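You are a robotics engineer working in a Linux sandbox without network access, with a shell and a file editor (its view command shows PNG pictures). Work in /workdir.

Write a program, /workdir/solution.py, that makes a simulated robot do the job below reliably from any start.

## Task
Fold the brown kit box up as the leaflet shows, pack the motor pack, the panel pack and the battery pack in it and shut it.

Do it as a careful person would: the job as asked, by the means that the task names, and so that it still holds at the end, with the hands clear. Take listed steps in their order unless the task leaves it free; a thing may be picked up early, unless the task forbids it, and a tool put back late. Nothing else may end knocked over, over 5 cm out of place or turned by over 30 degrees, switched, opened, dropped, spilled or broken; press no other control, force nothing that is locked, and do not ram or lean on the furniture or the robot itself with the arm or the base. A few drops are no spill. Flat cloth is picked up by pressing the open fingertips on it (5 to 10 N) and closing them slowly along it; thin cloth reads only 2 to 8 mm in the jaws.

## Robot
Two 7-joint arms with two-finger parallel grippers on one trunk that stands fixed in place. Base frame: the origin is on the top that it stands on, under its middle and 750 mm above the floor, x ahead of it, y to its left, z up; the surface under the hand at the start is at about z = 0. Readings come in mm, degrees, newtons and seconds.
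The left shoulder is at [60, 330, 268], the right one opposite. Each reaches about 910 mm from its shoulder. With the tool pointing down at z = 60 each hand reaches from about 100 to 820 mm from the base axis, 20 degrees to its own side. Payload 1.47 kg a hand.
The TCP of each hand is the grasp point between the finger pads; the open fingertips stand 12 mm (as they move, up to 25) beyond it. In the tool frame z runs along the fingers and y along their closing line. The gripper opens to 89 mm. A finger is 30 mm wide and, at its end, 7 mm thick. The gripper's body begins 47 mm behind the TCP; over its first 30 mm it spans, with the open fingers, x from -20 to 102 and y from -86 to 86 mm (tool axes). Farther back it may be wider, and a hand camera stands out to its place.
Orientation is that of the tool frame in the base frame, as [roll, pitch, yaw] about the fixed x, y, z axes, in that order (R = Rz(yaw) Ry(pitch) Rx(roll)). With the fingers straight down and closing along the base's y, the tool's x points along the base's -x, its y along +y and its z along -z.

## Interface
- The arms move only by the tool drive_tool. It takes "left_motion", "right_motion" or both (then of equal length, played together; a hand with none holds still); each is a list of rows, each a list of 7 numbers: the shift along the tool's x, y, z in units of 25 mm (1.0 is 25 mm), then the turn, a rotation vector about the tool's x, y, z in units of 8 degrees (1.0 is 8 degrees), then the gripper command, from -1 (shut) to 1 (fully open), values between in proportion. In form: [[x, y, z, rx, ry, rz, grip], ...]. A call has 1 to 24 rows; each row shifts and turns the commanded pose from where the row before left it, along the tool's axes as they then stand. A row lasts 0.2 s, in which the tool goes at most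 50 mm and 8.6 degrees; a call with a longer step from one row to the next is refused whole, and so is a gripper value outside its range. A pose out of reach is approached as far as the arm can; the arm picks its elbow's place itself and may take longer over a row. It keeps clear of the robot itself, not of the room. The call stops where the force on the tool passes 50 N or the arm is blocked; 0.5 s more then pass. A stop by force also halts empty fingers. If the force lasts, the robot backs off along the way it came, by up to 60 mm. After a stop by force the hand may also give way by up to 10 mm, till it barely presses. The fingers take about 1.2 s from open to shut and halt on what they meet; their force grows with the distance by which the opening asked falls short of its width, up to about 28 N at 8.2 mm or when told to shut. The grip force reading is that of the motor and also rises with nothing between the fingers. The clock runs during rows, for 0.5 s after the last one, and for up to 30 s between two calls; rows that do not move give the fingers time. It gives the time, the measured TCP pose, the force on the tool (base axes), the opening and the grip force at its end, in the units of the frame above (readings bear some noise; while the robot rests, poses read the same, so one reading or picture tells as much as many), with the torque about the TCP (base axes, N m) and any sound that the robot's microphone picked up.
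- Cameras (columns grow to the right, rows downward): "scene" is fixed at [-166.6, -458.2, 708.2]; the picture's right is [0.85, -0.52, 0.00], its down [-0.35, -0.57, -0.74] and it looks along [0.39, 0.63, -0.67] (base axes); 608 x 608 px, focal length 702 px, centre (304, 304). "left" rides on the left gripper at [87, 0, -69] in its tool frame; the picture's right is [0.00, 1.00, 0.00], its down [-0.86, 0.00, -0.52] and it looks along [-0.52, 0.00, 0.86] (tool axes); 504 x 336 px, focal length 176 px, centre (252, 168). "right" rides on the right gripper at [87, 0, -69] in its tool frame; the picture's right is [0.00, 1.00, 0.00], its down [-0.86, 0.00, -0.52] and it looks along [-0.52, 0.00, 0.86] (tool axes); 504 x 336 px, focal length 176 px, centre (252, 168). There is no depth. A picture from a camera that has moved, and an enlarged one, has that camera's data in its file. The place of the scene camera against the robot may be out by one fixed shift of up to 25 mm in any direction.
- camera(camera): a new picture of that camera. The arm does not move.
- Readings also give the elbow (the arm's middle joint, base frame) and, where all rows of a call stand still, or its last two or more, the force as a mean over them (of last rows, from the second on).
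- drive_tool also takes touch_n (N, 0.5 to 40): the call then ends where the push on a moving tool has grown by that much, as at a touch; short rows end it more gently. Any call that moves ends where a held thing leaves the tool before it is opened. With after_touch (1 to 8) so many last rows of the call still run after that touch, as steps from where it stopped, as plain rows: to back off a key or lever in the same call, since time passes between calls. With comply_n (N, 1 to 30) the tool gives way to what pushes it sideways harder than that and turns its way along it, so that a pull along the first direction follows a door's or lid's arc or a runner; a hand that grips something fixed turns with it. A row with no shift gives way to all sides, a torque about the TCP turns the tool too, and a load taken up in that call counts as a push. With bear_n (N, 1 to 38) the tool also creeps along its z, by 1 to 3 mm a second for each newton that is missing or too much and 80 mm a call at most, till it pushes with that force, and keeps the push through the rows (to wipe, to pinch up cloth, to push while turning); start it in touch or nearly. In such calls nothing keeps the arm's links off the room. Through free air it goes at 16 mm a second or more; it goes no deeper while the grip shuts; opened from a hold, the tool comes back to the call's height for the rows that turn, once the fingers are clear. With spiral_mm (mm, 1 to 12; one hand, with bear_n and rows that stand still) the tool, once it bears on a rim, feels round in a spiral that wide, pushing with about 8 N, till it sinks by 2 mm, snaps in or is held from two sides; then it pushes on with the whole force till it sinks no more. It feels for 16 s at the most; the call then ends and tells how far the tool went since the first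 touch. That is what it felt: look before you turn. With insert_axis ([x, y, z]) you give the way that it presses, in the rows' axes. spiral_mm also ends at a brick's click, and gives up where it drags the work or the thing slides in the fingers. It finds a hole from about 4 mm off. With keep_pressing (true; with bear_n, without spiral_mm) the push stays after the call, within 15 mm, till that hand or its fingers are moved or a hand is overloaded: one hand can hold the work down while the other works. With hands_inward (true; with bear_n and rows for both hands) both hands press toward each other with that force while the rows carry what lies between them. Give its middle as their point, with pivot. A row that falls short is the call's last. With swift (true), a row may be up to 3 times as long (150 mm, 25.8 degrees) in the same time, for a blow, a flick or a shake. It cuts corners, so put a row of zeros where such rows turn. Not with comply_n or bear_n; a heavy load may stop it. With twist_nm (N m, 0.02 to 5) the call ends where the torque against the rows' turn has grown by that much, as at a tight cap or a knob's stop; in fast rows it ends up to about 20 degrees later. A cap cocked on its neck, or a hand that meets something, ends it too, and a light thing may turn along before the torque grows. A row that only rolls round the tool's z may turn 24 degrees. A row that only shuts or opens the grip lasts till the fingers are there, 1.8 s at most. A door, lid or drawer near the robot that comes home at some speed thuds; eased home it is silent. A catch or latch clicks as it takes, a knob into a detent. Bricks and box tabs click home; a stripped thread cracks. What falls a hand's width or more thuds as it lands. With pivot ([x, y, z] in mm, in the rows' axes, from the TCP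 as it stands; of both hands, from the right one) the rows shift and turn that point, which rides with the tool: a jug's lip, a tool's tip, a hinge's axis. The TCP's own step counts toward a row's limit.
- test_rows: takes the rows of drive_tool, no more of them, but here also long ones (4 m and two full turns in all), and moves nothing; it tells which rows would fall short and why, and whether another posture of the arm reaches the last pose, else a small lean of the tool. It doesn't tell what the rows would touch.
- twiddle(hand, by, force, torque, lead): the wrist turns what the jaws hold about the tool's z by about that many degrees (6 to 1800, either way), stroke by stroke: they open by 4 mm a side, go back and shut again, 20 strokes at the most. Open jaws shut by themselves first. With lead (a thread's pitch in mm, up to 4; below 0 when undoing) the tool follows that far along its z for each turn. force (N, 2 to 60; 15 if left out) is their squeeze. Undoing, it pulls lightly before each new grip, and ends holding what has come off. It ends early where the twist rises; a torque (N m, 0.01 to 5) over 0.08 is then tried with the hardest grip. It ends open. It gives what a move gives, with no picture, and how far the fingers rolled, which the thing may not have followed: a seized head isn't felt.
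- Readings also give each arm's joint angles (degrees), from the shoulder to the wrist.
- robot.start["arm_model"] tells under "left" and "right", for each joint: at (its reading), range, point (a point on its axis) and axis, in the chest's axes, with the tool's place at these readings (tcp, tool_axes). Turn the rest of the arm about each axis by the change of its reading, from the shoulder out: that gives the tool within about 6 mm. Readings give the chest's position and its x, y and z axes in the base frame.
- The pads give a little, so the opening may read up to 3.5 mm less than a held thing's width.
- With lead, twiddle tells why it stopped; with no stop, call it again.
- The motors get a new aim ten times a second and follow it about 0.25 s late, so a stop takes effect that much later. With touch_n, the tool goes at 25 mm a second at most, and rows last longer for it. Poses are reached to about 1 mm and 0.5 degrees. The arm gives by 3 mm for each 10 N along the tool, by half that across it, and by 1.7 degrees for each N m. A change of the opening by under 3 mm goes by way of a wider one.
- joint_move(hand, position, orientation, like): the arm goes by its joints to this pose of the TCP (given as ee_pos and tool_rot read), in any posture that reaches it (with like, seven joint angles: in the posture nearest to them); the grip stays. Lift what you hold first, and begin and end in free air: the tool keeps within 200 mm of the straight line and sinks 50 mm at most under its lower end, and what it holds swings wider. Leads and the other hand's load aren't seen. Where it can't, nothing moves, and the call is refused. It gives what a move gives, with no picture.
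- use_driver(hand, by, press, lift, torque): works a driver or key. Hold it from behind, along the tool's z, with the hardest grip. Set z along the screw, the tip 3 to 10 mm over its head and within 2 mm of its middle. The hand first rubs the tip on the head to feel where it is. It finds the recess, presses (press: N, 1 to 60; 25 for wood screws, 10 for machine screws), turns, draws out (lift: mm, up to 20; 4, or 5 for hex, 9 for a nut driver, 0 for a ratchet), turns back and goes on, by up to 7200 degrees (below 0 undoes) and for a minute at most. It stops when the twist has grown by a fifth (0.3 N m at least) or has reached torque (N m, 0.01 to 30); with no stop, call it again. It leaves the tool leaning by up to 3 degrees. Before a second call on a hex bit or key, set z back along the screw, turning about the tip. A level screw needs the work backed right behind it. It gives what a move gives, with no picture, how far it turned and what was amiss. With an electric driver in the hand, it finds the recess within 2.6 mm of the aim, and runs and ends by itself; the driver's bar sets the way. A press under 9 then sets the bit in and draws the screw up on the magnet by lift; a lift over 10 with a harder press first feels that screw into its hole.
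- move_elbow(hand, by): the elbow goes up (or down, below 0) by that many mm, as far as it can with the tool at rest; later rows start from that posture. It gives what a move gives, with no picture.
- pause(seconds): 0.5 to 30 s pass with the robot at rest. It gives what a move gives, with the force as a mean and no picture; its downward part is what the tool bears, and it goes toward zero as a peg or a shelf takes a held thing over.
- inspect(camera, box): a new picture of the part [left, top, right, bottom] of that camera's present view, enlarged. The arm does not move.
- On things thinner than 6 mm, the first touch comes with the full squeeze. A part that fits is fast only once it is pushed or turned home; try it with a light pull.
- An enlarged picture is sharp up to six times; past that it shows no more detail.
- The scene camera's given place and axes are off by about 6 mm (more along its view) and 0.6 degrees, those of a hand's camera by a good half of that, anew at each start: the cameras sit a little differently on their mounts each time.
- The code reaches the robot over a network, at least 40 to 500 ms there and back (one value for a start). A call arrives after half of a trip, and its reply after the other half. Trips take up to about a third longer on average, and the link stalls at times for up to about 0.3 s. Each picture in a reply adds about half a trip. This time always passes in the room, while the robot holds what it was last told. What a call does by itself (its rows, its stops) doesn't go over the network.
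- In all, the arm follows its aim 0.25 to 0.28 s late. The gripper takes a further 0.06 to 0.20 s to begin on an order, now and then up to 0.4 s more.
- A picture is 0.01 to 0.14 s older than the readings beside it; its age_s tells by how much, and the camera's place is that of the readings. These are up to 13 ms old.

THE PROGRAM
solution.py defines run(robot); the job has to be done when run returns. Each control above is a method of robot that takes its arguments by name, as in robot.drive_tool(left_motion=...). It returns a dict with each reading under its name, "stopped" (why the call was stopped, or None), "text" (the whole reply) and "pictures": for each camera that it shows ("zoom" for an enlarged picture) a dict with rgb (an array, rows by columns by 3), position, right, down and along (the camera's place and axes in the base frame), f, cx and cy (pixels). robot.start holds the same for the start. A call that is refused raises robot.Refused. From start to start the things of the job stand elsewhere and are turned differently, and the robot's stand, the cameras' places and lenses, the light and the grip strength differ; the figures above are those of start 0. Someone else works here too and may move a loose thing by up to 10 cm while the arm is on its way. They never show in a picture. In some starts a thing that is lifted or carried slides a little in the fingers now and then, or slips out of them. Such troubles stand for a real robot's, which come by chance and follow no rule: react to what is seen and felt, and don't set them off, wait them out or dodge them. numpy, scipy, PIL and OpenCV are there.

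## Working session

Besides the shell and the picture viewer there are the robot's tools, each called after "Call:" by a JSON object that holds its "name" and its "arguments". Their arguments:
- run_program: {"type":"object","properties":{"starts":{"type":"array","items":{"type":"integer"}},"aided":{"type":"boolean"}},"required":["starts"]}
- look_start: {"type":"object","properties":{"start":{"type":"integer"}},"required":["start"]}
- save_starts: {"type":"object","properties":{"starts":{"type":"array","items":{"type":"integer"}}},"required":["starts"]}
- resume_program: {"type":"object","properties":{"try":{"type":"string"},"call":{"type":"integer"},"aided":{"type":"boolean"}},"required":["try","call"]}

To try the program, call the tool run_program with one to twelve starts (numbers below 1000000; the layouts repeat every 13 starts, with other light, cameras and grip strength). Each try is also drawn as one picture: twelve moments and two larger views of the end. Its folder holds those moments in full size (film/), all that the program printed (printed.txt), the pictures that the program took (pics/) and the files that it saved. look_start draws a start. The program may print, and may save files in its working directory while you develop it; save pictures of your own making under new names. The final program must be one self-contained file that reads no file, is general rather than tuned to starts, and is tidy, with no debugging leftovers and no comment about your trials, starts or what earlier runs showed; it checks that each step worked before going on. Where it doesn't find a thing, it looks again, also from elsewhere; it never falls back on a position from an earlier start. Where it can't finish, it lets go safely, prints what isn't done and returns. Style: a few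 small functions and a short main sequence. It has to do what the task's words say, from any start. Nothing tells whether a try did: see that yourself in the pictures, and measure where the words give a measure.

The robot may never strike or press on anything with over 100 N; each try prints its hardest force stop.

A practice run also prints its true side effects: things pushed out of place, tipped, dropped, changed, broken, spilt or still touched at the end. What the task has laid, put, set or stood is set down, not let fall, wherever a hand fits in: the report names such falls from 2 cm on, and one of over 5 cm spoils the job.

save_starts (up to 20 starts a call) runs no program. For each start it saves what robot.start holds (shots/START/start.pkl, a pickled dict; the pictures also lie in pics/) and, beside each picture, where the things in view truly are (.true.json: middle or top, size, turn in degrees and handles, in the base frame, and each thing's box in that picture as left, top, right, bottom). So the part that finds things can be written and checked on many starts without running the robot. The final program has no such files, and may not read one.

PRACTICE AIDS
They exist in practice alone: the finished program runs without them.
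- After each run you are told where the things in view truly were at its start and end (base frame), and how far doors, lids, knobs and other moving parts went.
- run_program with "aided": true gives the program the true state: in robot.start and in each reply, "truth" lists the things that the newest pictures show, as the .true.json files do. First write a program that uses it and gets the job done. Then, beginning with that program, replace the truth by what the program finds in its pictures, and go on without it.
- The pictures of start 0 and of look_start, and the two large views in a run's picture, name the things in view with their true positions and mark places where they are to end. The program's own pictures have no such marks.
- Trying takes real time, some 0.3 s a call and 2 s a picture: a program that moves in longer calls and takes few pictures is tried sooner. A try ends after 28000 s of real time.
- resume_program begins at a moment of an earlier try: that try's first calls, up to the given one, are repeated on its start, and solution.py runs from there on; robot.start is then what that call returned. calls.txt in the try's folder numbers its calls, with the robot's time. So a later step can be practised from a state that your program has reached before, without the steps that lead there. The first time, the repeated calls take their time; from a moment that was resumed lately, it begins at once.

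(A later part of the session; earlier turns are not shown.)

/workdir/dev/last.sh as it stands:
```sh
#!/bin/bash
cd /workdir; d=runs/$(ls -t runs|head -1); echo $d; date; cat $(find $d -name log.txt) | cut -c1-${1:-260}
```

```bash
cd /workdir && dev/last.sh 330 | sed 's/ e\[[^]]*\]//g'
```

```text
runs/050_start3
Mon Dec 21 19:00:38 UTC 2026
place [-64.8 -12.7   0. ] 2.9
lean 8s  F[ 19.6 -18.5  27.1] F[-1.2 -5.1 15.9] o0  box[0 1 2] 0 t0
place [-12.   -9.4   0. ] 11.5
lean 14s  F[ 19.3 -18.4  26.9] F[-0.6 -5.8 15.9] o0  box[0 1 2] 0 t0
place [-2.7 -4.9  0. ] 16.8
==== drag_blank done, calls 12
lean 25s  N[-55.6 -61.4  26.9] F[-3.1 10.4 31.2] o0  box[0 0 2] 0 t0
table 27s  F[132.6  -7.3  25.6] F[ 0.8 -2.3  5.7] o46 j[ 73  21  -7 128  13  33 -18]  box[ 0 -1  2] 0 t0
lean 31s  F[121.5  -7.   25.4] F[13.5  1.7  0.8] o48  box[-1 -1  2] 1 t0
  high 0.3 off 1.6 more 13.5
first 33s  F[113.4  -7.4  49.9] F[13.4 -0.2  4.7] o48 fs=32 box[-2 -2  2] 1 t0
released 34s  F[128.2  -8.5  25.9] F[-0.  -0.2  1.6] o45 fs=10 box[-2 -2  2] 1 t0
folded 40s  F[60.8 -9.6 48.7] F[10.  -8.6 16.7] o25 j[ 75  17  -3 128  25  38 -22] fbe=-24 ffe=-24 fs=146 box[-2 -2  2] 1 t0
left 42s  F[ 96.3 -10.3 133.7] F[-0.7 -0.8  1.2] o40 fbe=-11 ffe=-11 fs=75 box[-1 -2  2] 1 t0
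beside 47s  F[109.6 -97.7  38.3] F[ 0.8 -1.  -0.2] o0 j[ 70   6  -2 147  16  29 -21] fbe=-11 ffe=16 fs=84 box[-1 -2  2] 1 t0
ear in 50s  F[ 74.7 -50.7  40.2] F[-0.5 -0.1 -0.1] o0 j[ 76  12  -4 138  17  32 -15] fbe=-11 ffe=148 fs=70 box[-1 -2  2] 1 t0
ear out 52s  F[  75.8 -105.1   91.3] F[ 0.5  0.5 -0.5] o0 fbe=-11 ffe=76 fs=66 box[ 0 -2  2] 1 t0
beside 57s  F[110.   96.4  37.4] F[ 0.2  0.3 -0.2] o0 j[ 72  34  -4 102  15  45 -16] fbe=10 ffe=76 fs=82 box[ 0 -2  2] 1 t0
ear in 60s  F[75.1 51.6 39.7] F[-1.   1.   0.6] o0 j[ 76  27  -4 115  16  40 -14] fbe=148 ffe=76 fs=69 box[ 0 -2  2] 1 t0
ear out 62s  F[ 76.2 103.3  91.6] F[-0.5 -0.4  0.2] o0 fbe=76 ffe=76 fs=67 box[ 0 -2  2] 1 t0
pinched 67s  F[96.4  0.6 39.1] F[-3.3 -1.5  0.9] o3 j[ 80  20  -8 127   5  34  -6] fbe=75 ffe=76 fs=90 box[ 0 -3  2] 1 t0
carried 71s  F[96.2 -0.4 39.2] F[0.4 0.3 0.3] o3 j[ 70  28  -4 112   3  40 -34] fbe=75 ffe=76 fs=90 box[ 0 -2  2] 0 t0
==== far_side done, calls 38
lean 83s  N[61.4  5.1 28.5] F[-4.6 10.8 31.9] o0 fbe=75 ffe=76 fs=75 box[ 0 -1  2] 0 t0
table 88s  F[-131.4   -4.8   24.8] F[-0.7 -3.2  7.6] o46 j[ 81  18  10 132 -16  30   7] fbe=75 ffe=76 fs=75 box[ 1 -1  2] 0 t0
lean 92s  F[-119.7   -4.3   25.3] F[-13.1  -2.3   5.3] o48 fbe=75 ffe=76 fs=75 box[ 3 -2  2] -1 t0
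  high -0.5 off 3.4 more 13.3
first 94s  F[-109.6   -6.4   47.5] F[-13.3  -4.3   3. ] o48 ns=28 fbe=75 ffe=75 fs=75 box[ 7 -4  2] 0 t0
released 96s  F[-124.8   -4.4   25.9] F[-0.   0.6  0.4] o45 ns=8 fbe=75 ffe=75 fs=75 box[ 7 -4  2] 0 t0
folded 101s  F[-52.6  -6.6  41.8] F[ 0.1 -0.7  0.1] o24 j[ 79  17   5 130 -31  33  13] ns=8 fbe=75 ffe=75 fs=75 box[ 7 -4  2] 0 t0
left 104s  F[-96.1  -3.4 133.5] F[ 0.8 -0.1  0.2] o40 ns=8 fbe=75 ffe=75 fs=75 box[ 7 -4  2] 0 t0
beside 108s  F[-112.1  -94.6   37.4] F[0.4 0.1 0.6] o0 j[ 84  14   8 133 -19  53  10] ns=8 fbe=75 ffe=75 fs=75 box[-1  0  2] 0 t0
ear in 112s  F[-69.6 -50.   37.9] F[-0.3 -0.6  0.3] o0 j[ 70  12   9 138   7  32 -24] ns=8 fbe=75 ffe=75 fs=75 box[-1  0  2] 0 t0
ear out 114s  F[ -78.  -102.    92.1] F[ 0.4  0.3 -0.3] o0 ns=8 fbe=75 ffe=75 fs=75 box[-1  0  2] 0 t0
==== near_side done, calls 56
lean 121s  N[67.3 41.9 28.4] F[-7.1  6.5 25.1] o0 ns=8 fbe=75 ffe=75 fs=75 box[-2  0  2] -1 t0
lean 125s  F[  55.8 -152.7   25.1] F[  0.1 -12.6   9. ] o48 fbe=75 ffe=75 fs=75 box[1 0 2] 0 t0
off 0.4526023057123041 more 7.654608390399119
curled 128s  F[  54.9 -125.9   70.3] F[-4.  -8.6  9.8] o47 iw=44 fbe=75 ffe=75 fs=75 wt=18 box[1 1 2] 0 t0
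released 129s  F[  54.6 -161.2   29.2] F[ 0.5 -0.9 -0.2] o45 iw=17 fbe=75 ffe=75 fs=75 wt=4 box[1 1 2] 0 t0
pinched 133s  F[  55.9 -125.4   56.6] F[-1.7 -5.5  5.1] o3 iw=73 fbe=75 ffe=75 fs=75 wt=17 box[1 1 2] 0 t0
up 136s  F[ 56.2 -72.9 109.8] F[-1.2 -3.8 12.5] o3 fw=87 iw=2 ns=8 fbe=75 ffe=88 fs=71 wt=2 box[1 1 1] 0 t0
back 138s  F[  53.4 -114.   167.1] F[ 0.1 -0.6  0.3] o40 fw=41 iw=26 ns=8 fbe=75 ffe=76 fs=71 wt=7 box[1 1 2] 0 t0
==== front_wall done, calls 69
pinched 146s  N[96.5 35.2 37.9] F[ 0.3  0.2 -0.2] o3 j[ 68 -18 -43 169 -28  28 147] fw=37 iw=26 ns=8 fbe=75 ffe=86 fs=90 wt=7 box[ 0 -1  2] 0 t0
before 149s  F[ -34.4 -179.2   80.3] F[ 0.1 -0.  -0.5] o0 fw=37 iw=26 fbe=75 ffe=86 fs=90 wt=7 box[0 0 2] 0 t0
up 152s  F[-45.3 -76.3  91.6] F[ 2.  -3.3  1.6] o20 fw=90 iw=30 ns=8 fbe=75 ffe=90 fs=90 wt=9 box[-1  2  2] -1 t0
astride 154s  F[-82.1 -74.1  63. ] F[ 0.3 -2.8  3.2] o89 fw=90 iw=38 ns=8 fbe=75 ffe=90 fs=90 wt=12 box[0 1 2] -1 t0
side in 155s  F[-73.5 -72.6  70. ] F[-1.3 -2.5  5.7] o66 fw=90 iw=47 ns=8 fbe=75 ffe=90 fs=90 wt=15 box[-1  1  2] -1 t0
press 157s  F[-70.9 -66.4  67.6] F[-1.2 -8.8 14.7] o66 fw=91 iw=56 ns=8 fbe=75 ffe=112 fs=90 wt=33 box[0 2 2] -1 t0
==== roll_wall done, calls 78
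   ! 80 stopped in row 6 (right hand): the held thing left the tool; the commanded pose is now the measured one
roll 167s  N[ 55.8 -56.4  43.1] F[-0.8  1.2  3.8] o39 F[-69.3 -69.   66.9] F[0.2 0.1 0.3] o63 fw=90 iw=65 ns=8 fbe=75 ffe=91 fs=88 wt=75 box[1 0 2] 0 t0
deep 169s  N[ 55.7 -67.7  32.3] F[2.1 3.  2.9] o17 F[-69.5 -69.   67. ] F[-1.3 -1.3 -0.5] o63 fw=89 iw=96 ns=8 fbe=75 ffe=90 fs=88 wt=74 box[ 1 -2  2] 0 t0
loose 171s  N[ 55.2 -68.   31. ] F[-0.5  0.5  0.1] o11 F[-69.3 -68.8  67. ] F[ 0.   0.1 -0.1] o63 fw=90 iw=106 ns=8 fbe=75 ffe=90 fs=88 wt=72 box[ 1 -1  2] 1 t0
   ! 84 heard: click, click
lean 174s  F[-68.  -65.7  60.9] F[ -0.6 -10.4  26.8] o68 fw=91 iw=93 ns=8 fbe=75 ffe=90 fs=89 wt=86 box[1 0 2] 1 t0
squeezed 176s  N[ 55.3 -67.6  31. ] F[-0.8  2.4 -0.2] o10 F[-67.6 -65.5  60.8] F[-0.1 -7.9 25. ] o68 fw=90 iw=92 ns=8 fbe=75 ffe=90 fs=89 wt=88 box[1 0 2] 0 t0
   ! 88 stopped in row 1 (right hand): the held thing left the tool; the commanded pose is now the measured one
free 182s  N[ 55.9 -68.3 123.2] F[ 1.7  0.3 -1.1] o40 F[-70.1 -67.4 133.3] F[-0.4 -0.3 -0.1] o89 fw=89 iw=92 ns=8 fbe=75 ffe=90 fs=89 wt=87 box[ 2 -1  2] 0 t0
==== lock_tabs done, calls 91
pinched 188s  N[96.  36.5 38.9] F[ 0.9  0.1 -0.4] o3 j[ 69 -19 -45 169 -29  28 146] fw=89 iw=92 ns=8 fbe=75 ffe=90 fs=89 wt=87 box[-1  0  2] 0 t0
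carried 191s  N[97.4 35.9 38.7] F[1.1 1.2 3.3] o3 j[ 86  -5 -40 158  -7  25 142] fw=89 iw=92 ns=8 fbe=75 ffe=90 fs=90 wt=87 box[ 1 -1  2] 0 t0
beside 195s  F[-106.6   92.4   38.5] F[0.4 1.1 0.4] o0 j[ 86  16   1 137   2  15  -4] fw=89 iw=92 ns=8 fbe=75 ffe=90 fs=90 wt=87 box[ 1 -1  2] 0 t0
ear in 199s  F[-71.5  51.6  39.9] F[ 0.3  0.8 -0.4] o0 j[ 83  14   0 135  -1  31  -6] fw=89 iw=92 ns=8 fbe=75 ffe=90 fs=90 wt=87 box[ 1 -1  2] 0 t0
ear out 201s  F[-73.8 101.9  95.2] F[-0.4 -0.1 -0.7] o0 fw=89 iw=92 ns=8 fbe=75 ffe=90 fs=90 wt=87 box[ 1 -1  2] 0 t0
carried 205s  N[98.5 32.7 42.9] F[ 0.1 -0.7  5.9] o3 j[ 50   4   2 149   1  26 142] fw=89 iw=92 ns=8 fbe=75 ffe=90 fs=90 wt=87 box[ 2 -5  7] 0 t2
==== back_ear done, calls 100
N over 211s  N[ 75.1 298.4 143.8] F[ 0.7 -0.3 -0.7] o45 j[ 47 -50 -37 163 -24  72  33] fw=89 iw=92 ns=8 fbe=75 wt=87 box[0 0 6] 0 t2
lean 217s  F[ 41.3 130.2  26.7] F[-4.7 -9.5 27.2] o0 iw=92 lid=2 fbe=75 ffe=90 fs=90 wt=87 box[1 2 7] 0 t3
table 219s  N[ 55.8 279.   27.2] F[-1.6  0.7  7.2] o46 j[ 52 -29 -53 175 -30  37  30] iw=92 lid=2 fbe=75 ffe=90 fs=90 wt=87 box[1 2 7] 0 t3
lean 221s  N[ 55.6 271.   27.1] F[ 1.2 19.8  0.9] o49 iw=92 lid=2 fbe=75 ffe=90 fs=90 wt=87 box[1 2 7] 0 t3
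  high 2.3 off -0.4 more 6.0
first 223s  N[ 55.4 265.3  48. ] F[ 0.3 14.4  3.9] o48 iw=92 lid=2 lf=32 fbe=75 ffe=90 fs=90 wt=87 box[1 2 7] 0 t3
released 224s  N[ 54.8 276.8  27.8] F[-1.8  0.   3.3] o45 iw=92 lid=2 lf=11 fbe=75 ffe=90 fs=90 wt=87 box[1 2 7] 0 t3
folded 230s  N[ 56.1 221.1  40. ] F[1.  3.6 2.4] o25 j[ 63 -32 -59 175 -21  32  28] iw=92 lid=2 lf=165 fbe=75 ffe=90 fs=90 wt=87 box[1 2 7] 0 t3
left 232s  N[ 55.9 252.2 124.8] F[-0.6 -0.4 -1.2] o40 iw=92 lid=2 lf=85 fbe=75 ffe=90 fs=90 wt=87 box[1 2 7] 0 t3
==== fold_flap done, calls 111
```

```bash
cd /workdir; ls dev; wc -l dev/*.py
```

```text
base.py
dbg.py
e1.py
e2.py
fam.py
fold.py
kin.py
last.sh
lib0.py
lid.py
m.py
maps.py
mk.sh
place.py
pp.py
reach.py
rig.py
s0.py
s1.py
s2.py
s3.py
s4.py
s5.py
s6.py
sols.py
tray.py
u.py
x1.py
  137 dev/base.py
   54 dev/dbg.py
   22 dev/e1.py
   23 dev/e2.py
   29 dev/fam.py
   64 dev/fold.py
   24 dev/kin.py
   79 dev/lib0.py
   10 dev/lid.py
   15 dev/m.py
   30 dev/maps.py
   24 dev/place.py
    6 dev/pp.py
   26 dev/reach.py
  154 dev/rig.py
   34 dev/s0.py
   29 dev/s1.py
   29 dev/s2.py
   59 dev/s3.py
   24 dev/s4.py
   22 dev/s5.py
   40 dev/s6.py
   18 dev/sols.py
  132 dev/tray.py
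   16 dev/u.py
   11 dev/x1.py
 1111 total
```

```bash
cd /workdir; cat dev/rig.py dev/dbg.py dev/base.py
```

```text
import re

import numpy as np
from scipy.spatial.transform import Rotation

X, Y, Z = np.eye(3)
WIDE = 89.0                      # the jaws' full opening


class Failed(Exception):
    """A step did not work and cannot be put right."""


def vec(*v):
    return np.array(v, float)


def unit(v):
    return np.asarray(v, float) / np.linalg.norm(v)


def turn(axis, degrees):
    return Rotation.from_rotvec(unit(axis) * np.radians(degrees)).as_matrix()


def sin(degrees):
    return np.sin(np.radians(degrees))


def cos(degrees):
    return np.cos(np.radians(degrees))


def tool(camera_side, lean_x=0, lean_y=0, spin=0):
    """Tool axes: fingers down, the wrist leaning toward +x and +y by these angles."""
    z = -unit([np.tan(np.radians(lean_x)), np.tan(np.radians(lean_y)), 1])
    x = turn(Z, spin) @ camera_side
    x = unit(x - z * (x @ z))
    return np.stack([x, np.cross(z, x), z], 1)


def tip_length(opening):
    """How far the fingertips stand beyond the TCP; they swing on 55 mm links."""
    return np.sqrt(55 ** 2 - (opening / 2 - 9) ** 2) - 29.9


def at_tip(point, axes, opening, side=None, out=0.0):
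    """The pose that puts the middle between the fingertips on a point; with side, the
    inner edge of the fingertip on that side (or the place `out` mm behind that edge)."""
    tcp = point - axes[:, 2] * tip_length(opening)
    if side is not None:
        tcp = tcp - axes[:, 1] * np.sign(axes[:, 1] @ side) * (opening / 2 + out)
    return tcp, axes, opening


def between(a, b, step=40.0, rows=1):
    """Evenly spaced poses from a (left out) to b, each within a row's limits."""
    swing = Rotation.from_matrix(a[1].T @ b[1]).as_rotvec()
    n = int(max(rows, np.ceil(np.linalg.norm(b[0] - a[0]) / step), np.ceil(np.degrees(np.linalg.norm(swing)) / 8.4)))
    return [(a[0] + (b[0] - a[0]) * t, a[1] @ Rotation.from_rotvec(swing * t).as_matrix(), b[2])
            for t in np.arange(1, n + 1) / n]


def shifted(pose, by, opening=None):
    return pose[0] + by, pose[1], pose[2] if opening is None else opening


class Frame:
    """A frame on the table; y may be mirrored."""

    def __init__(self, x=0.0, y=0.0, yaw=0.0, mirror=1):
        self.origin, self.yaw, self.mirror = vec(x, y, 0), yaw, mirror
        self.flip = np.diag([1.0, mirror, 1.0])
        self.axes = turn(Z, yaw) @ self.flip

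    def out(self, pose):
        return self.origin + self.axes @ pose[0], self.axes @ pose[1] @ self.flip, pose[2]

    def into(self, pose):
        return self.axes.T @ (pose[0] - self.origin), self.axes.T @ pose[1] @ self.flip, pose[2]


class Rig:
    """The two arms. Poses are (TCP, tool axes, opening) in self.frame."""

    def __init__(self, robot):
        self.robot, self.reply, self.frame = robot, robot.start, Frame()
        self.side, self.carrying = {'N': 'left', 'F': 'right'}, False
        self.aim = {side: self.read(side) for side in ('left', 'right')}

    def read(self, side):
        axes = Rotation.from_euler('xyz', self.reply[side + '_tool_rot'], degrees=True).as_matrix()
        return vec(*self.reply[side + '_ee_pos']), axes, self.reply[side + '_opening']

    def pose(self, hand):
        return self.frame.into(self.read(self.side[hand]))

    def goal(self, hand):
        return self.frame.into(self.aim[self.side[hand]])

    def force(self, hand):
        return self.frame.axes.T @ vec(*self.reply[self.side[hand] + '_contact_force'])

    def rows(self, side, path):
        rows, (p, r, _) = [], self.aim[side]
        for q, s, opening in path:
            swing = np.degrees(Rotation.from_matrix(r.T @ s).as_rotvec())
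            grip = np.clip(2 * opening / WIDE - 1, -1, 1)
            rows.append([float(v) for v in (*(r.T @ (q - p) / 25), *(swing / 8), grip)])
            p, r = q, s
        return rows

    def move(self, step=40.0, options=None, **routes):
        """Takes each named hand through its poses; two hands keep in step. False if stopped."""
        here = {hand: self.goal(hand) for hand in routes}
        paths = {self.side[hand]: [] for hand in routes}
        for i in range(max(map(len, routes.values()))):
            there = {hand: route[min(i, len(route) - 1)] for hand, route in routes.items()}
            n = max(len(between(here[hand], there[hand], step)) for hand in routes)
            for hand in routes:
                paths[self.side[hand]] += map(self.frame.out, between(here[hand], there[hand], step, n))
            here = there
        while any(paths.values()):
            motions = {side + '_motion': self.rows(side, path[:24]) for side, path in paths.items()}
            self.reply = self.robot.drive_tool(**motions, **(options or {}))
            stopped = self.reply['stopped']
            short = [float(mm) for mm in re.findall(r'short by ([\d.]+) mm', self.reply['text'])]
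            for side, path in paths.items():
                self.aim[side] = path[:24][-1]
                if stopped or options or np.linalg.norm(self.reply[side + '_contact_force']) < 2:
                    self.aim[side] = self.read(side)[:2] + self.aim[side][2:]
            if stopped:
                self.aim = {side: self.read(side)[:2] + aim[2:] for side, aim in self.aim.items()}
            if max(short, default=0) > 6:
                raise Failed('a pose was out of reach')
            if stopped and 'left the tool' in stopped and not self.carrying:
                row = int(re.search(r'row (\d+)', stopped).group(1))
                paths = {side: between(self.aim[side], path[row - 1], rows=3) + path[row:] for side, path in paths.items()}
            elif stopped and not options:
                raise Failed(stopped)
            elif stopped:
                return False
            else:
                paths = {side: path[24:] for side, path in paths.items()}
        return True

    def swing(self, hand, pose, like=None):
        """Goes by the joints, in the posture nearest to `like`."""
        side = self.side[hand]
        p, r, _ = self.frame.out(pose)
        self.reply = self.robot.joint_move(
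            hand=side, position=p.tolist(), orientation=Rotation.from_matrix(r).as_euler('xyz', degrees=True).tolist(),
            **({'like': list(like)} if like is not None else {}))
        self.aim[side] = self.read(side)[:2] + self.aim[side][2:]
np.set_printoptions(precision=1, suppress=True, linewidth=220)
_log=open('log.txt','w')
def log(*a):
    _log.write(' '.join(str(x) for x in a)+'\n'); _log.flush()
_seen={}
def truth(rig):
    T={t['name'].replace('brown kit box ',''):t for t in rig.reply.get('truth',[])}; return T
def angles(rig):
    T=truth(rig); m=rig.frame.mirror
    up=m*np.sign(cos(T['brown kit box']['yaw']))*m if 'brown kit box' in T else 1
    def nm(n):
        w=n.split()
        if w[0] in('left','right'): w[0]='far' if (w[0]=='right')==(m>0) else 'near'
        return ''.join(x[0] for x in w) if len(w)>1 else n
    s=' '.join(f"{nm(n)}={t['now']:.0f}" for n,t in sorted(T.items()) if 'now' in t and abs(t['now'])>1.5)
    if 'brown kit box' in T:
        t=T['brown kit box']; c=rig.frame.axes.T@(vec(*t['centre'])-rig.frame.origin); dy=(t['yaw']-rig.frame.yaw-(180 if m<0 else 0)+180)%360-180
        s+=f" box{np.round(c).astype(int)} {dy*m:.0f} t{t['tilt']}"
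    return s
def st(rig,tag,hands='NF',j=False):
    s=''
    for h in hands:
        p=rig.pose(h); s+=f" {h}{p[0]} e{p[0]-rig.goal(h)[0]} F{rig.force(h)} o{p[2]:.0f}"
        if j: s+=f" j{np.round(rig.reply[rig.side[h]+'_joint angles']).astype(int)}"
    log(tag,f"{rig.reply['time']:.0f}s",s,angles(rig))
def true_frame(rig):
    T=truth(rig); t=T['brown kit box']; m=1 if cos(t['yaw'])>0 else -1
    rig.frame=Frame(t['centre'][0],t['centre'][1],t['yaw']-(180 if m<0 else 0),m)
    rig.side={'N':'left','F':'right'} if m>0 else {'N':'right','F':'left'}
def shot(rig,cam):
    rig.reply={**rig.reply,**rig.robot.camera(camera=rig.side.get(cam,cam))}
def zoom(rig,p,half,scene):
    c=scene; d=rig.frame.out((vec(*p),np.eye(3),0))[0]-c['position']; z=d@c['along']
    u=c['cx']+c['f']*(d@c['right'])/z; v=c['cy']+c['f']*(d@c['down'])/z; w=half*c['f']/z
    rig.reply={**rig.reply,**rig.robot.inspect(camera='scene',box=[int(max(0,u-w)),int(max(0,v-w)),int(min(608,u+w)),int(min(608,v+w))])}
class Count:
    def __init__(s,r,n=0): s.r=r; s.n=n; s.start=r.start; s.Refused=r.Refused
    def __getattr__(s,k):
        f=getattr(s.r,k)
        def g(**a):
            s.n+=1
            r=f(**a)
            for l in r.get('text','').split('\n') if k not in('camera','inspect','test_rows') else []:
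                if l and not l.startswith(('stops so','time','left_','right_','chest','left joints','right joints')) and 'changed by as much' not in l: log('   !',s.n,l[:200])
            return r
        return g
def stages(robot,*fs):
    rig=Rig(Count(robot)); true_frame(rig)
    rig.scene=(robot.start['pictures'].get('scene') or robot.camera(camera='scene')['pictures']['scene'])
    try:
        for f in fs:
            f(rig); log('====',f.__name__,'done, calls',rig.robot.n)
    except (Failed,robot.Refused) as e: log('FAILED',e); st(rig,'at',j=1)
    zoom(rig,(0,0,30),220,rig.scene)
def up(pose, height):
    return shifted(pose, Z * height)


def jaws(pose, opening):
    return pose[0], pose[1], opening


def about(pose, point, axis, degrees):
    swing = turn(axis, degrees)
    return point + swing @ (pose[0] - point), swing @ pose[1], pose[2]


def poke(point, normal, axes):
    """The pose in which the shut fingers touch a panel at a point; normal points at them."""
    half = axes[:, :2] @ (vec(15, 7) * np.clip(5 * normal @ axes[:, :2], -1, 1))
    return at_tip(point + half, axes, 0)


def bench(rig, point, axes, opening=0):
    """A pose given in the (mirrored) base frame, in the box's frame."""
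    return rig.frame.into(Frame(mirror=rig.frame.mirror).out(at_tip(vec(*point), axes, opening)))


def spot(rig, x, y, yaw):
    return Frame(x, y * rig.frame.mirror, yaw * rig.frame.mirror, rig.frame.mirror)


def approach(rig, hand, pose, clear=60, then=()):
    """Sets the jaws, goes over the pose and comes straight down on it."""
    here = jaws(rig.goal(hand), pose[2])
    rig.move(**{hand: [here, up(pose, max(clear, here[0][2] - pose[0][2])), pose, *then]})


def lean_on(rig, hand, way, force, stiffness):
    """Pushes that way till the push is that hard."""
    for _ in range(6):
        missing = force + rig.force(hand) @ way
        if missing < 1.5:
            break
        pose = shifted(rig.goal(hand), way * max(1, missing / stiffness))
        rig.move(**{hand: [pose]})
        rig.aim[rig.side[hand]] = rig.frame.out(pose)
    st(rig, 'lean', hand)


def hold(rig, hand, x, y, axes, opening=0, force=26):
    """Presses the card on the table with the fingertips."""
    pose = at_tip(vec(x, y, 3), axes, opening)
    approach(rig, hand, up(pose, 8), 50, [up(pose, 2), up(pose, -5)])
    lean_on(rig, hand, -Z, force, 2.6)


def let_go(rig, hand, height=90):
    rig.move(**{hand: [up(rig.goal(hand), 25)]})
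    rig.move(**{hand: [up(rig.goal(hand), height - 25)]})


def pinch(rig, hand, point, axes, opening=50, clear=70):
    pose = at_tip(vec(*point), axes, 0)
    approach(rig, hand, jaws(pose, opening), clear, [pose, pose, pose])
    st(rig, 'pinched', hand, 1)


def unpinch(rig, hand, opening=40, height=80):
    pose = jaws(rig.goal(hand), opening)
    rig.move(**{hand: [pose, pose, up(pose, height)]})


def carry(rig, hand, to, tilt=0):
    """Slides the box by what the hand pinches; with tilt, its front is lifted on the way."""
    here, new = rig.goal(hand), spot(rig, *to)
    raised = about(here, vec(0, 71.7, 0), X, -tilt)
    rig.move(step=15, **{hand: [raised, rig.frame.into(new.out(raised)), rig.frame.into(new.out(here))]})
    rig.frame = new
    st(rig, 'carried', hand, 1)


class Panel:
    """A panel that lies flat; the pad of the outer finger lifts it by its free edge."""

    def __init__(self, rig, hand, hinge, out, length, camera, lean=(0, 0)):
        self.rig, self.hand, self.hinge, self.out, self.length = rig, hand, hinge, out, length
        self.axes = lambda outward: tool(camera, *(outward * out[:2] + lean))

    def go(self, *poses, **more):
        self.rig.move(**{self.hand: list(poses)}, **more)

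    def point(self, angle, r):
        return self.hinge + self.out * (r * cos(angle) + 1.5 * sin(angle)) + Z * (r * sin(angle) - 1.5 * cos(angle))

    def edge(self, angle, inward=0, down=0, opening=45):
        return at_tip(self.point(angle, self.length) - self.out * inward - Z * down, self.axes(5), opening, self.out)

    def face(self, angle, opening=24):
        return at_tip(self.point(angle, self.length - 11), self.axes(15), opening, self.out)

    def crack(self, force=14, first=30):
        rig, hand, edge = self.rig, self.hand, self.edge
        start = up(edge(0, -7), 15 * abs(self.axes(5)[2, 0]))
        approach(rig, hand, up(start, 8), 50, [up(start, 3), up(start, -2)])
        st(rig, 'table', hand, 1)
        high = rig.pose(hand)[0][2] - edge(0)[0][2]
        self.go(edge(0, -7, -high), edge(0, 6, -high), step=4)
        lean_on(rig, hand, -self.out, force, 2.2)
        more = (edge(0)[0] - rig.goal(hand)[0]) @ self.out
        off = (edge(0)[0] - rig.pose(hand)[0]) @ self.out - 1.5
        log('  high %.1f off %.1f more %.1f' % (high, off, more))
        self.hinge = self.hinge - self.out * off
        self.go(*[edge(a, more, -high) for a in np.linspace(0, first, 6)[1:]])
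        st(rig, 'first', hand)
        self.go(edge(first, -2), edge(15, -4, -high), edge(10, -5, -high), edge(10, -5, min(7, self.length * sin(10)) - high))
        self.high = high
        st(rig, 'released', hand)

    def fold(self, top=162):
        self.go(*[self.edge(a, 1.5, np.interp(a, [12, 30, 50, 80], [7 - self.high, 7, 7, 11]), 45 if a < 55 else 34) for a in np.arange(12, 81, 6)],
                *[self.face(a) for a in [*range(90, top, 8), top, top]])
        st(self.rig, 'folded', self.hand, 1)
        self.go(*[self.face(a) for a in range(top - 12, 70, -12)], self.face(70, 40), up(self.face(70, 40), 70))
        st(self.rig, 'left', self.hand)


def fold_ear(rig, side, end, axes, start=None, z=14):
    """Sweeps an ear round till it lies along its side wall; axes gives the tool's axes at an angle."""
    def at(angle, off=0):
        along, normal = vec(-side * sin(angle), end * cos(angle), 0), vec(side * cos(angle), end * sin(angle), 0)
        return poke(vec(side * 98, end * 68.2, z) + along * np.interp(angle, [20, 60], [30, 38]) + normal * (1.5 + off),
                    normal, axes(angle))
    start = start or [at(0, 18)]
    approach(rig, 'F', start[0], 55)
    rig.move(step=10, F=[*start, at(0)])
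    st(rig, 'beside', 'F', 1)
    rig.move(F=[at(a) for a in [*range(10, 61, 10), *range(72, 150, 12), 152, 152]])
    st(rig, 'ear in', 'F', 1)
    rig.move(F=[*[at(a) for a in range(135, 55, -15)], up(at(60), 55)])
    st(rig, 'ear out', 'F')
```

```bash
cd /workdir; cat dev/tray.py dev/lid.py; cat dev/mk.sh dev/last.sh dev/m.py dev/u.py
```

```text
def drag_blank(rig):
    rig.move(N=[bench(rig, (330, 330, 276), tool(-Y))], F=[bench(rig, (250, -50, 226), tool(Y))])
    for _ in range(5):
        true_frame(rig)
        way = rig.frame.axes.T @ (spot(rig, 108, 146, 0).origin - rig.frame.origin)
        log('place', way, rig.reply['time'])
        if np.linalg.norm(way) < 10:
            return
        hold(rig, 'F', 20, -20, tool(Y), force=16)
        rig.move(step=15, F=[shifted(rig.goal('F'), way * 1.15)])
        let_go(rig, 'F', 60)
    raise Failed('the blank does not slide')


def far_side(rig):
    yaw = rig.frame.yaw * rig.frame.mirror
    point, axes, _ = bench(rig, (44, 112, 120), tool(-X, -6, -10, min(yaw, 0)))
    rig.move(F=[bench(rig, (280, 0, 126), tool(Y), 45)])
    rig.move(N=[bench(rig, (220, 150, 226), tool(-X, spin=45)), (point, axes, 0)])
    hold(rig, 'N', *(point + axes[:, 2] * tip_length(0))[:2], axes)
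    side = Panel(rig, 'F', vec(96.3, -10, 1.5), X, 48.7, Y)
    side.crack()
    side.fold()
    for end in (-1, 1):
        fold_ear(rig, 1, end, lambda a: tool(Y, 8), [at_tip(vec(143, end * 110, 14), tool(Y, 8), 0)])
    pinch(rig, 'F', (96.3, 0, 14), tool(Y), 60)
    let_go(rig, 'N', 120)
    carry(rig, 'F', (188, 148, 7))
    unpinch(rig, 'F')


def near_side(rig):
    true_frame(rig)
    axes = tool(X, 10, spin=20)
    rig.move(F=[at_tip(vec(60, -290, 150), tool(Y), 45)])
    rig.swing('N', at_tip(vec(55, 5, 150), axes, 0), [88, -50, -47, 155, -28, 73, 92])
    hold(rig, 'N', 55, 5, axes)
    rig.move(F=[at_tip(vec(-30, -150, 130), tool(Y), 45), at_tip(vec(-90, -40, 120), tool(Y), 45)])
    side = Panel(rig, 'F', vec(-96.3, -5, 1.5), -X, 48.7, Y)
    side.crack()
    side.fold()
    true_frame(rig)
    fold_ear(rig, -1, -1, lambda a: tool(Y, np.interp(a, [60, 110], [-12, 6]), np.interp(a, [25, 45, 65, 80], [20, 10, 2, 0])),
             [at_tip(vec(*p), tool(Y, -12, 20), 0) for p in ((-130, -75, 45), (-122, -78, 14), (-114, -100, 14))])


def front_wall(rig):
    rig.move(F=[at_tip(vec(0, -150, 150), tool(Y, spin=45), 45), at_tip(vec(55, -160, 120), tool(-X), 45)])
    let_go(rig, 'N', 26)
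    hold(rig, 'N', 66, 42, tool(X, 8))
    true_frame(rig)
    off = 0

    def edge(angle, r, wall=0):
        slope = lambda a: vec(0, -cos(a), sin(a))
        return vec(55, off - 71.5, 1.5) + 47.8 * slope(wall) + 7 * slope((angle + wall) / 2) + r * slope(angle)

    def pad(angle, r, down=0, opening=45):
        return at_tip(edge(angle, r) - Z * down, tool(-X, 0, -5), opening, -Y)

    def grip(wall, opening=0):
        return jaws(at_tip(edge(90, 24, wall), tool(-X), 0), opening)
    start = pad(0, 55.7, 1.5)
    rig.move(F=[up(start, 8), up(start, 3), start])
    rig.move(step=4, F=[pad(0, 42.7, 1.5)])
    lean_on(rig, 'F', Y, 13, 2.2)
    more = rig.goal('F')[0][1] - rig.pose('F')[0][1] + 1.5
    off = rig.pose('F')[0][1] - pad(0, 48.7)[0][1] - 1.5
    log('off', off, 'more', more)
    rig.move(F=[pad(a, 48.7 - more * np.interp(a, [20, 65], [1, .55]), 1.5) for a in (5, 12, 22, 33, 44, 55, 66)])
    st(rig, 'curled', 'F')
    rig.move(F=[pad(50, 56), pad(30, 56), pad(0, 56, -2)])
    st(rig, 'released', 'F')
    rig.move(F=[pad(a, 47.5, np.interp(a, [50, 80], [9, 16]), np.interp(a, [50, 80], [45, 20])) for a in np.arange(14, 91, 7.6)])
    rig.move(F=[grip(0)] * 3)
    st(rig, 'pinched', 'F')
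    rig.move(F=[grip(a) for a in range(8, 89, 8)])
    st(rig, 'up', 'F')
    rig.move(F=[grip(75), grip(60), grip(60, 40), shifted(grip(60, 40), vec(0, -15, 70))])
    st(rig, 'back', 'F')


def roll_wall(rig):
    true_frame(rig)
    let_go(rig, 'N', 85)
    pinch(rig, 'N', (96.3, 35, 14), tool(Y))
    true_frame(rig)

    def go(tag, *steps, step=10):
        rig.move(step=step, F=[at_tip(vec(-36, y - 15, z), tool(Y, lean), opening, X) for y, z, opening, lean in steps])
        st(rig, tag, 'F')
    go('before', (-165, 130, 0, 0), (-165, 55, 0, 0), step=40)
    go('up', (-110, 58, 0, 0), (-80, 64, 0, 0), (-62, 65, 20, 0), step=12)
    go('astride', *[(-60, 64, 89, 0)] * 3, (-59, 62, 89, -16))
    go('side in', (-58, 61, 80, -17), (-58, 60, 72, -18), (-58, 59, 65, -18))
    go('press', (-55, 56, 64, -16), (-52, 52, 63, -13), (-51, 48, 63, -11), step=2)
    unpinch(rig, 'N', 30, 70)


def lock_tabs(rig):
    true_frame(rig)

    def astride(y, z, gap=2):
        return at_tip(vec(55, y, z), tool(X), y + 73 + gap, Y)

    def on_wall(angle, r, gap=2):
        return astride(-65 + r * sin(angle) - 1.5 * cos(angle), 50 + r * cos(angle) + 1.5 * sin(angle), gap)
    approach(rig, 'N', on_wall(80, 38, 10), 50)
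    rig.move(step=5, N=[on_wall(a, r) for a, r in ((100, 38), (115, 39), (130, 40), (140, 42))])
    st(rig, 'roll')
    rig.move(step=3, N=[astride(-37, 12), astride(-39, 6.5), astride(-46, 6.5, 0), astride(-54, 7, 0), astride(-62, 7, 0)])
    st(rig, 'deep')
    pose = rig.goal('N')
    rig.move(N=[jaws(pose, 0)] * 3 + [jaws(pose, 11)] * 3)
    st(rig, 'loose')
    lean_on(rig, 'F', -Z, 28, 2.6)
    rig.move(N=[jaws(pose, 0)] * 3)
    st(rig, 'squeezed')
    rig.move(F=[up(rig.goal('F'), 14)])
    unpinch(rig, 'F', 89, 70)
    unpinch(rig, 'N', 40, 90)
    st(rig, 'free')


def back_ear(rig):
    true_frame(rig)
    pinch(rig, 'N', (96.3, 35, 14), tool(Y))
    carry(rig, 'N', (185, 58, 0))
    fold_ear(rig, -1, 1, lambda a: tool(Y, 0, np.interp(a, [30, 80], [-12, 0])), z=16)
    rig.move(F=[at_tip(vec(-50, 0, 120), tool(Y), 0)])
    carry(rig, 'N', (189, -5, 0), 5)
    unpinch(rig, 'N', 40, 120)
BACK = vec(0, 71.7, 1.5)
def fold_flap(rig):
    true_frame(rig)
    rig.move(N=[at_tip(vec(100, 200, 150), tool(Y, spin=-45), 45), at_tip(vec(70, 300, 120), tool(X, 10), 45)]); st(rig, 'N over', 'N', 1)
    hold(rig, 'F', 40, 132, tool(X, 0, -8))
    flap = Panel(rig, 'N', vec(52, 252.6, 1.5), Y, 39.9, X, (10, 0))
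    flap.crack()
    flap.fold()
def run(robot):
    stages(robot, drag_blank, far_side, near_side, front_wall, roll_wall, lock_tabs, back_ear, fold_flap)
#!/bin/bash
cd /workdir; cat "$@" > solution.py; python3 -m py_compile solution.py
#!/bin/bash
cd /workdir; d=runs/$(ls -t runs|head -1); echo $d; date; cat $(find $d -name log.txt) | cut -c1-${1:-260}
import sys,glob,os
from PIL import Image, ImageDraw
# montage: m.py [run] pattern cols size
run=sys.argv[1]
if run=='-': run=sorted(glob.glob('/workdir/runs/*'),key=os.path.getmtime)[-1]
else: run=glob.glob(f'/workdir/runs/{run}*')[0]
pat=sys.argv[2]; cols=int(sys.argv[3]); sz=int(sys.argv[4])
fs=sorted(glob.glob(f'{run}/{pat}'))
if len(sys.argv)>5: fs=eval('fs['+sys.argv[5]+']')
ims=[Image.open(f).convert('RGB') for f in fs]
h=int(sz*ims[0].height/ims[0].width)
W=Image.new('RGB',(sz*cols,h*((len(ims)+cols-1)//cols)))
for i,(f,m) in enumerate(zip(fs,ims)):
    k=min(sz/m.width,h/m.height); m=m.resize((int(m.width*k),int(m.height*k)),Image.LANCZOS); ImageDraw.Draw(m).text((3,3),os.path.basename(f),fill=(255,255,0)); W.paste(m,((i%cols)*sz,(i//cols)*h))
W.save('/tmp/m.png'); print(run,len(fs))
import json, numpy as np, cv2, glob
from PIL import Image
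def load(p):
    p=p[:-4] if p.endswith('.png') else p
    d=json.load(open(p+'.json')); d['rgb']=np.array(Image.open(p+'.png').convert('RGB')); return d
def proj(pic,P):
    d=np.asarray(P,float)-np.array(pic['position'])
    z=d@np.array(pic['along'])
    return np.stack([pic['cx']+pic['f']*(d@np.array(pic['right']))/z, pic['cy']+pic['f']*(d@np.array(pic['down']))/z],-1),z
def plane(pic,o,ex,ey,w,h,res):
    u,v=np.meshgrid(np.arange(int(w/res))*res,np.arange(int(h/res))*res)
    P=np.array(o)+u[...,None]*np.array(ex)+v[...,None]*np.array(ey)
    uv,z=proj(pic,P); uv=(uv-0.5).astype(np.float32)
    H,W=pic['rgb'].shape[:2]
    ok=(z>0)&(uv[...,0]>=0)&(uv[...,0]<=W-1)&(uv[...,1]>=0)&(uv[...,1]<=H-1)
    return cv2.remap(pic['rgb'],uv[...,0],uv[...,1],cv2.INTER_CUBIC),ok
```

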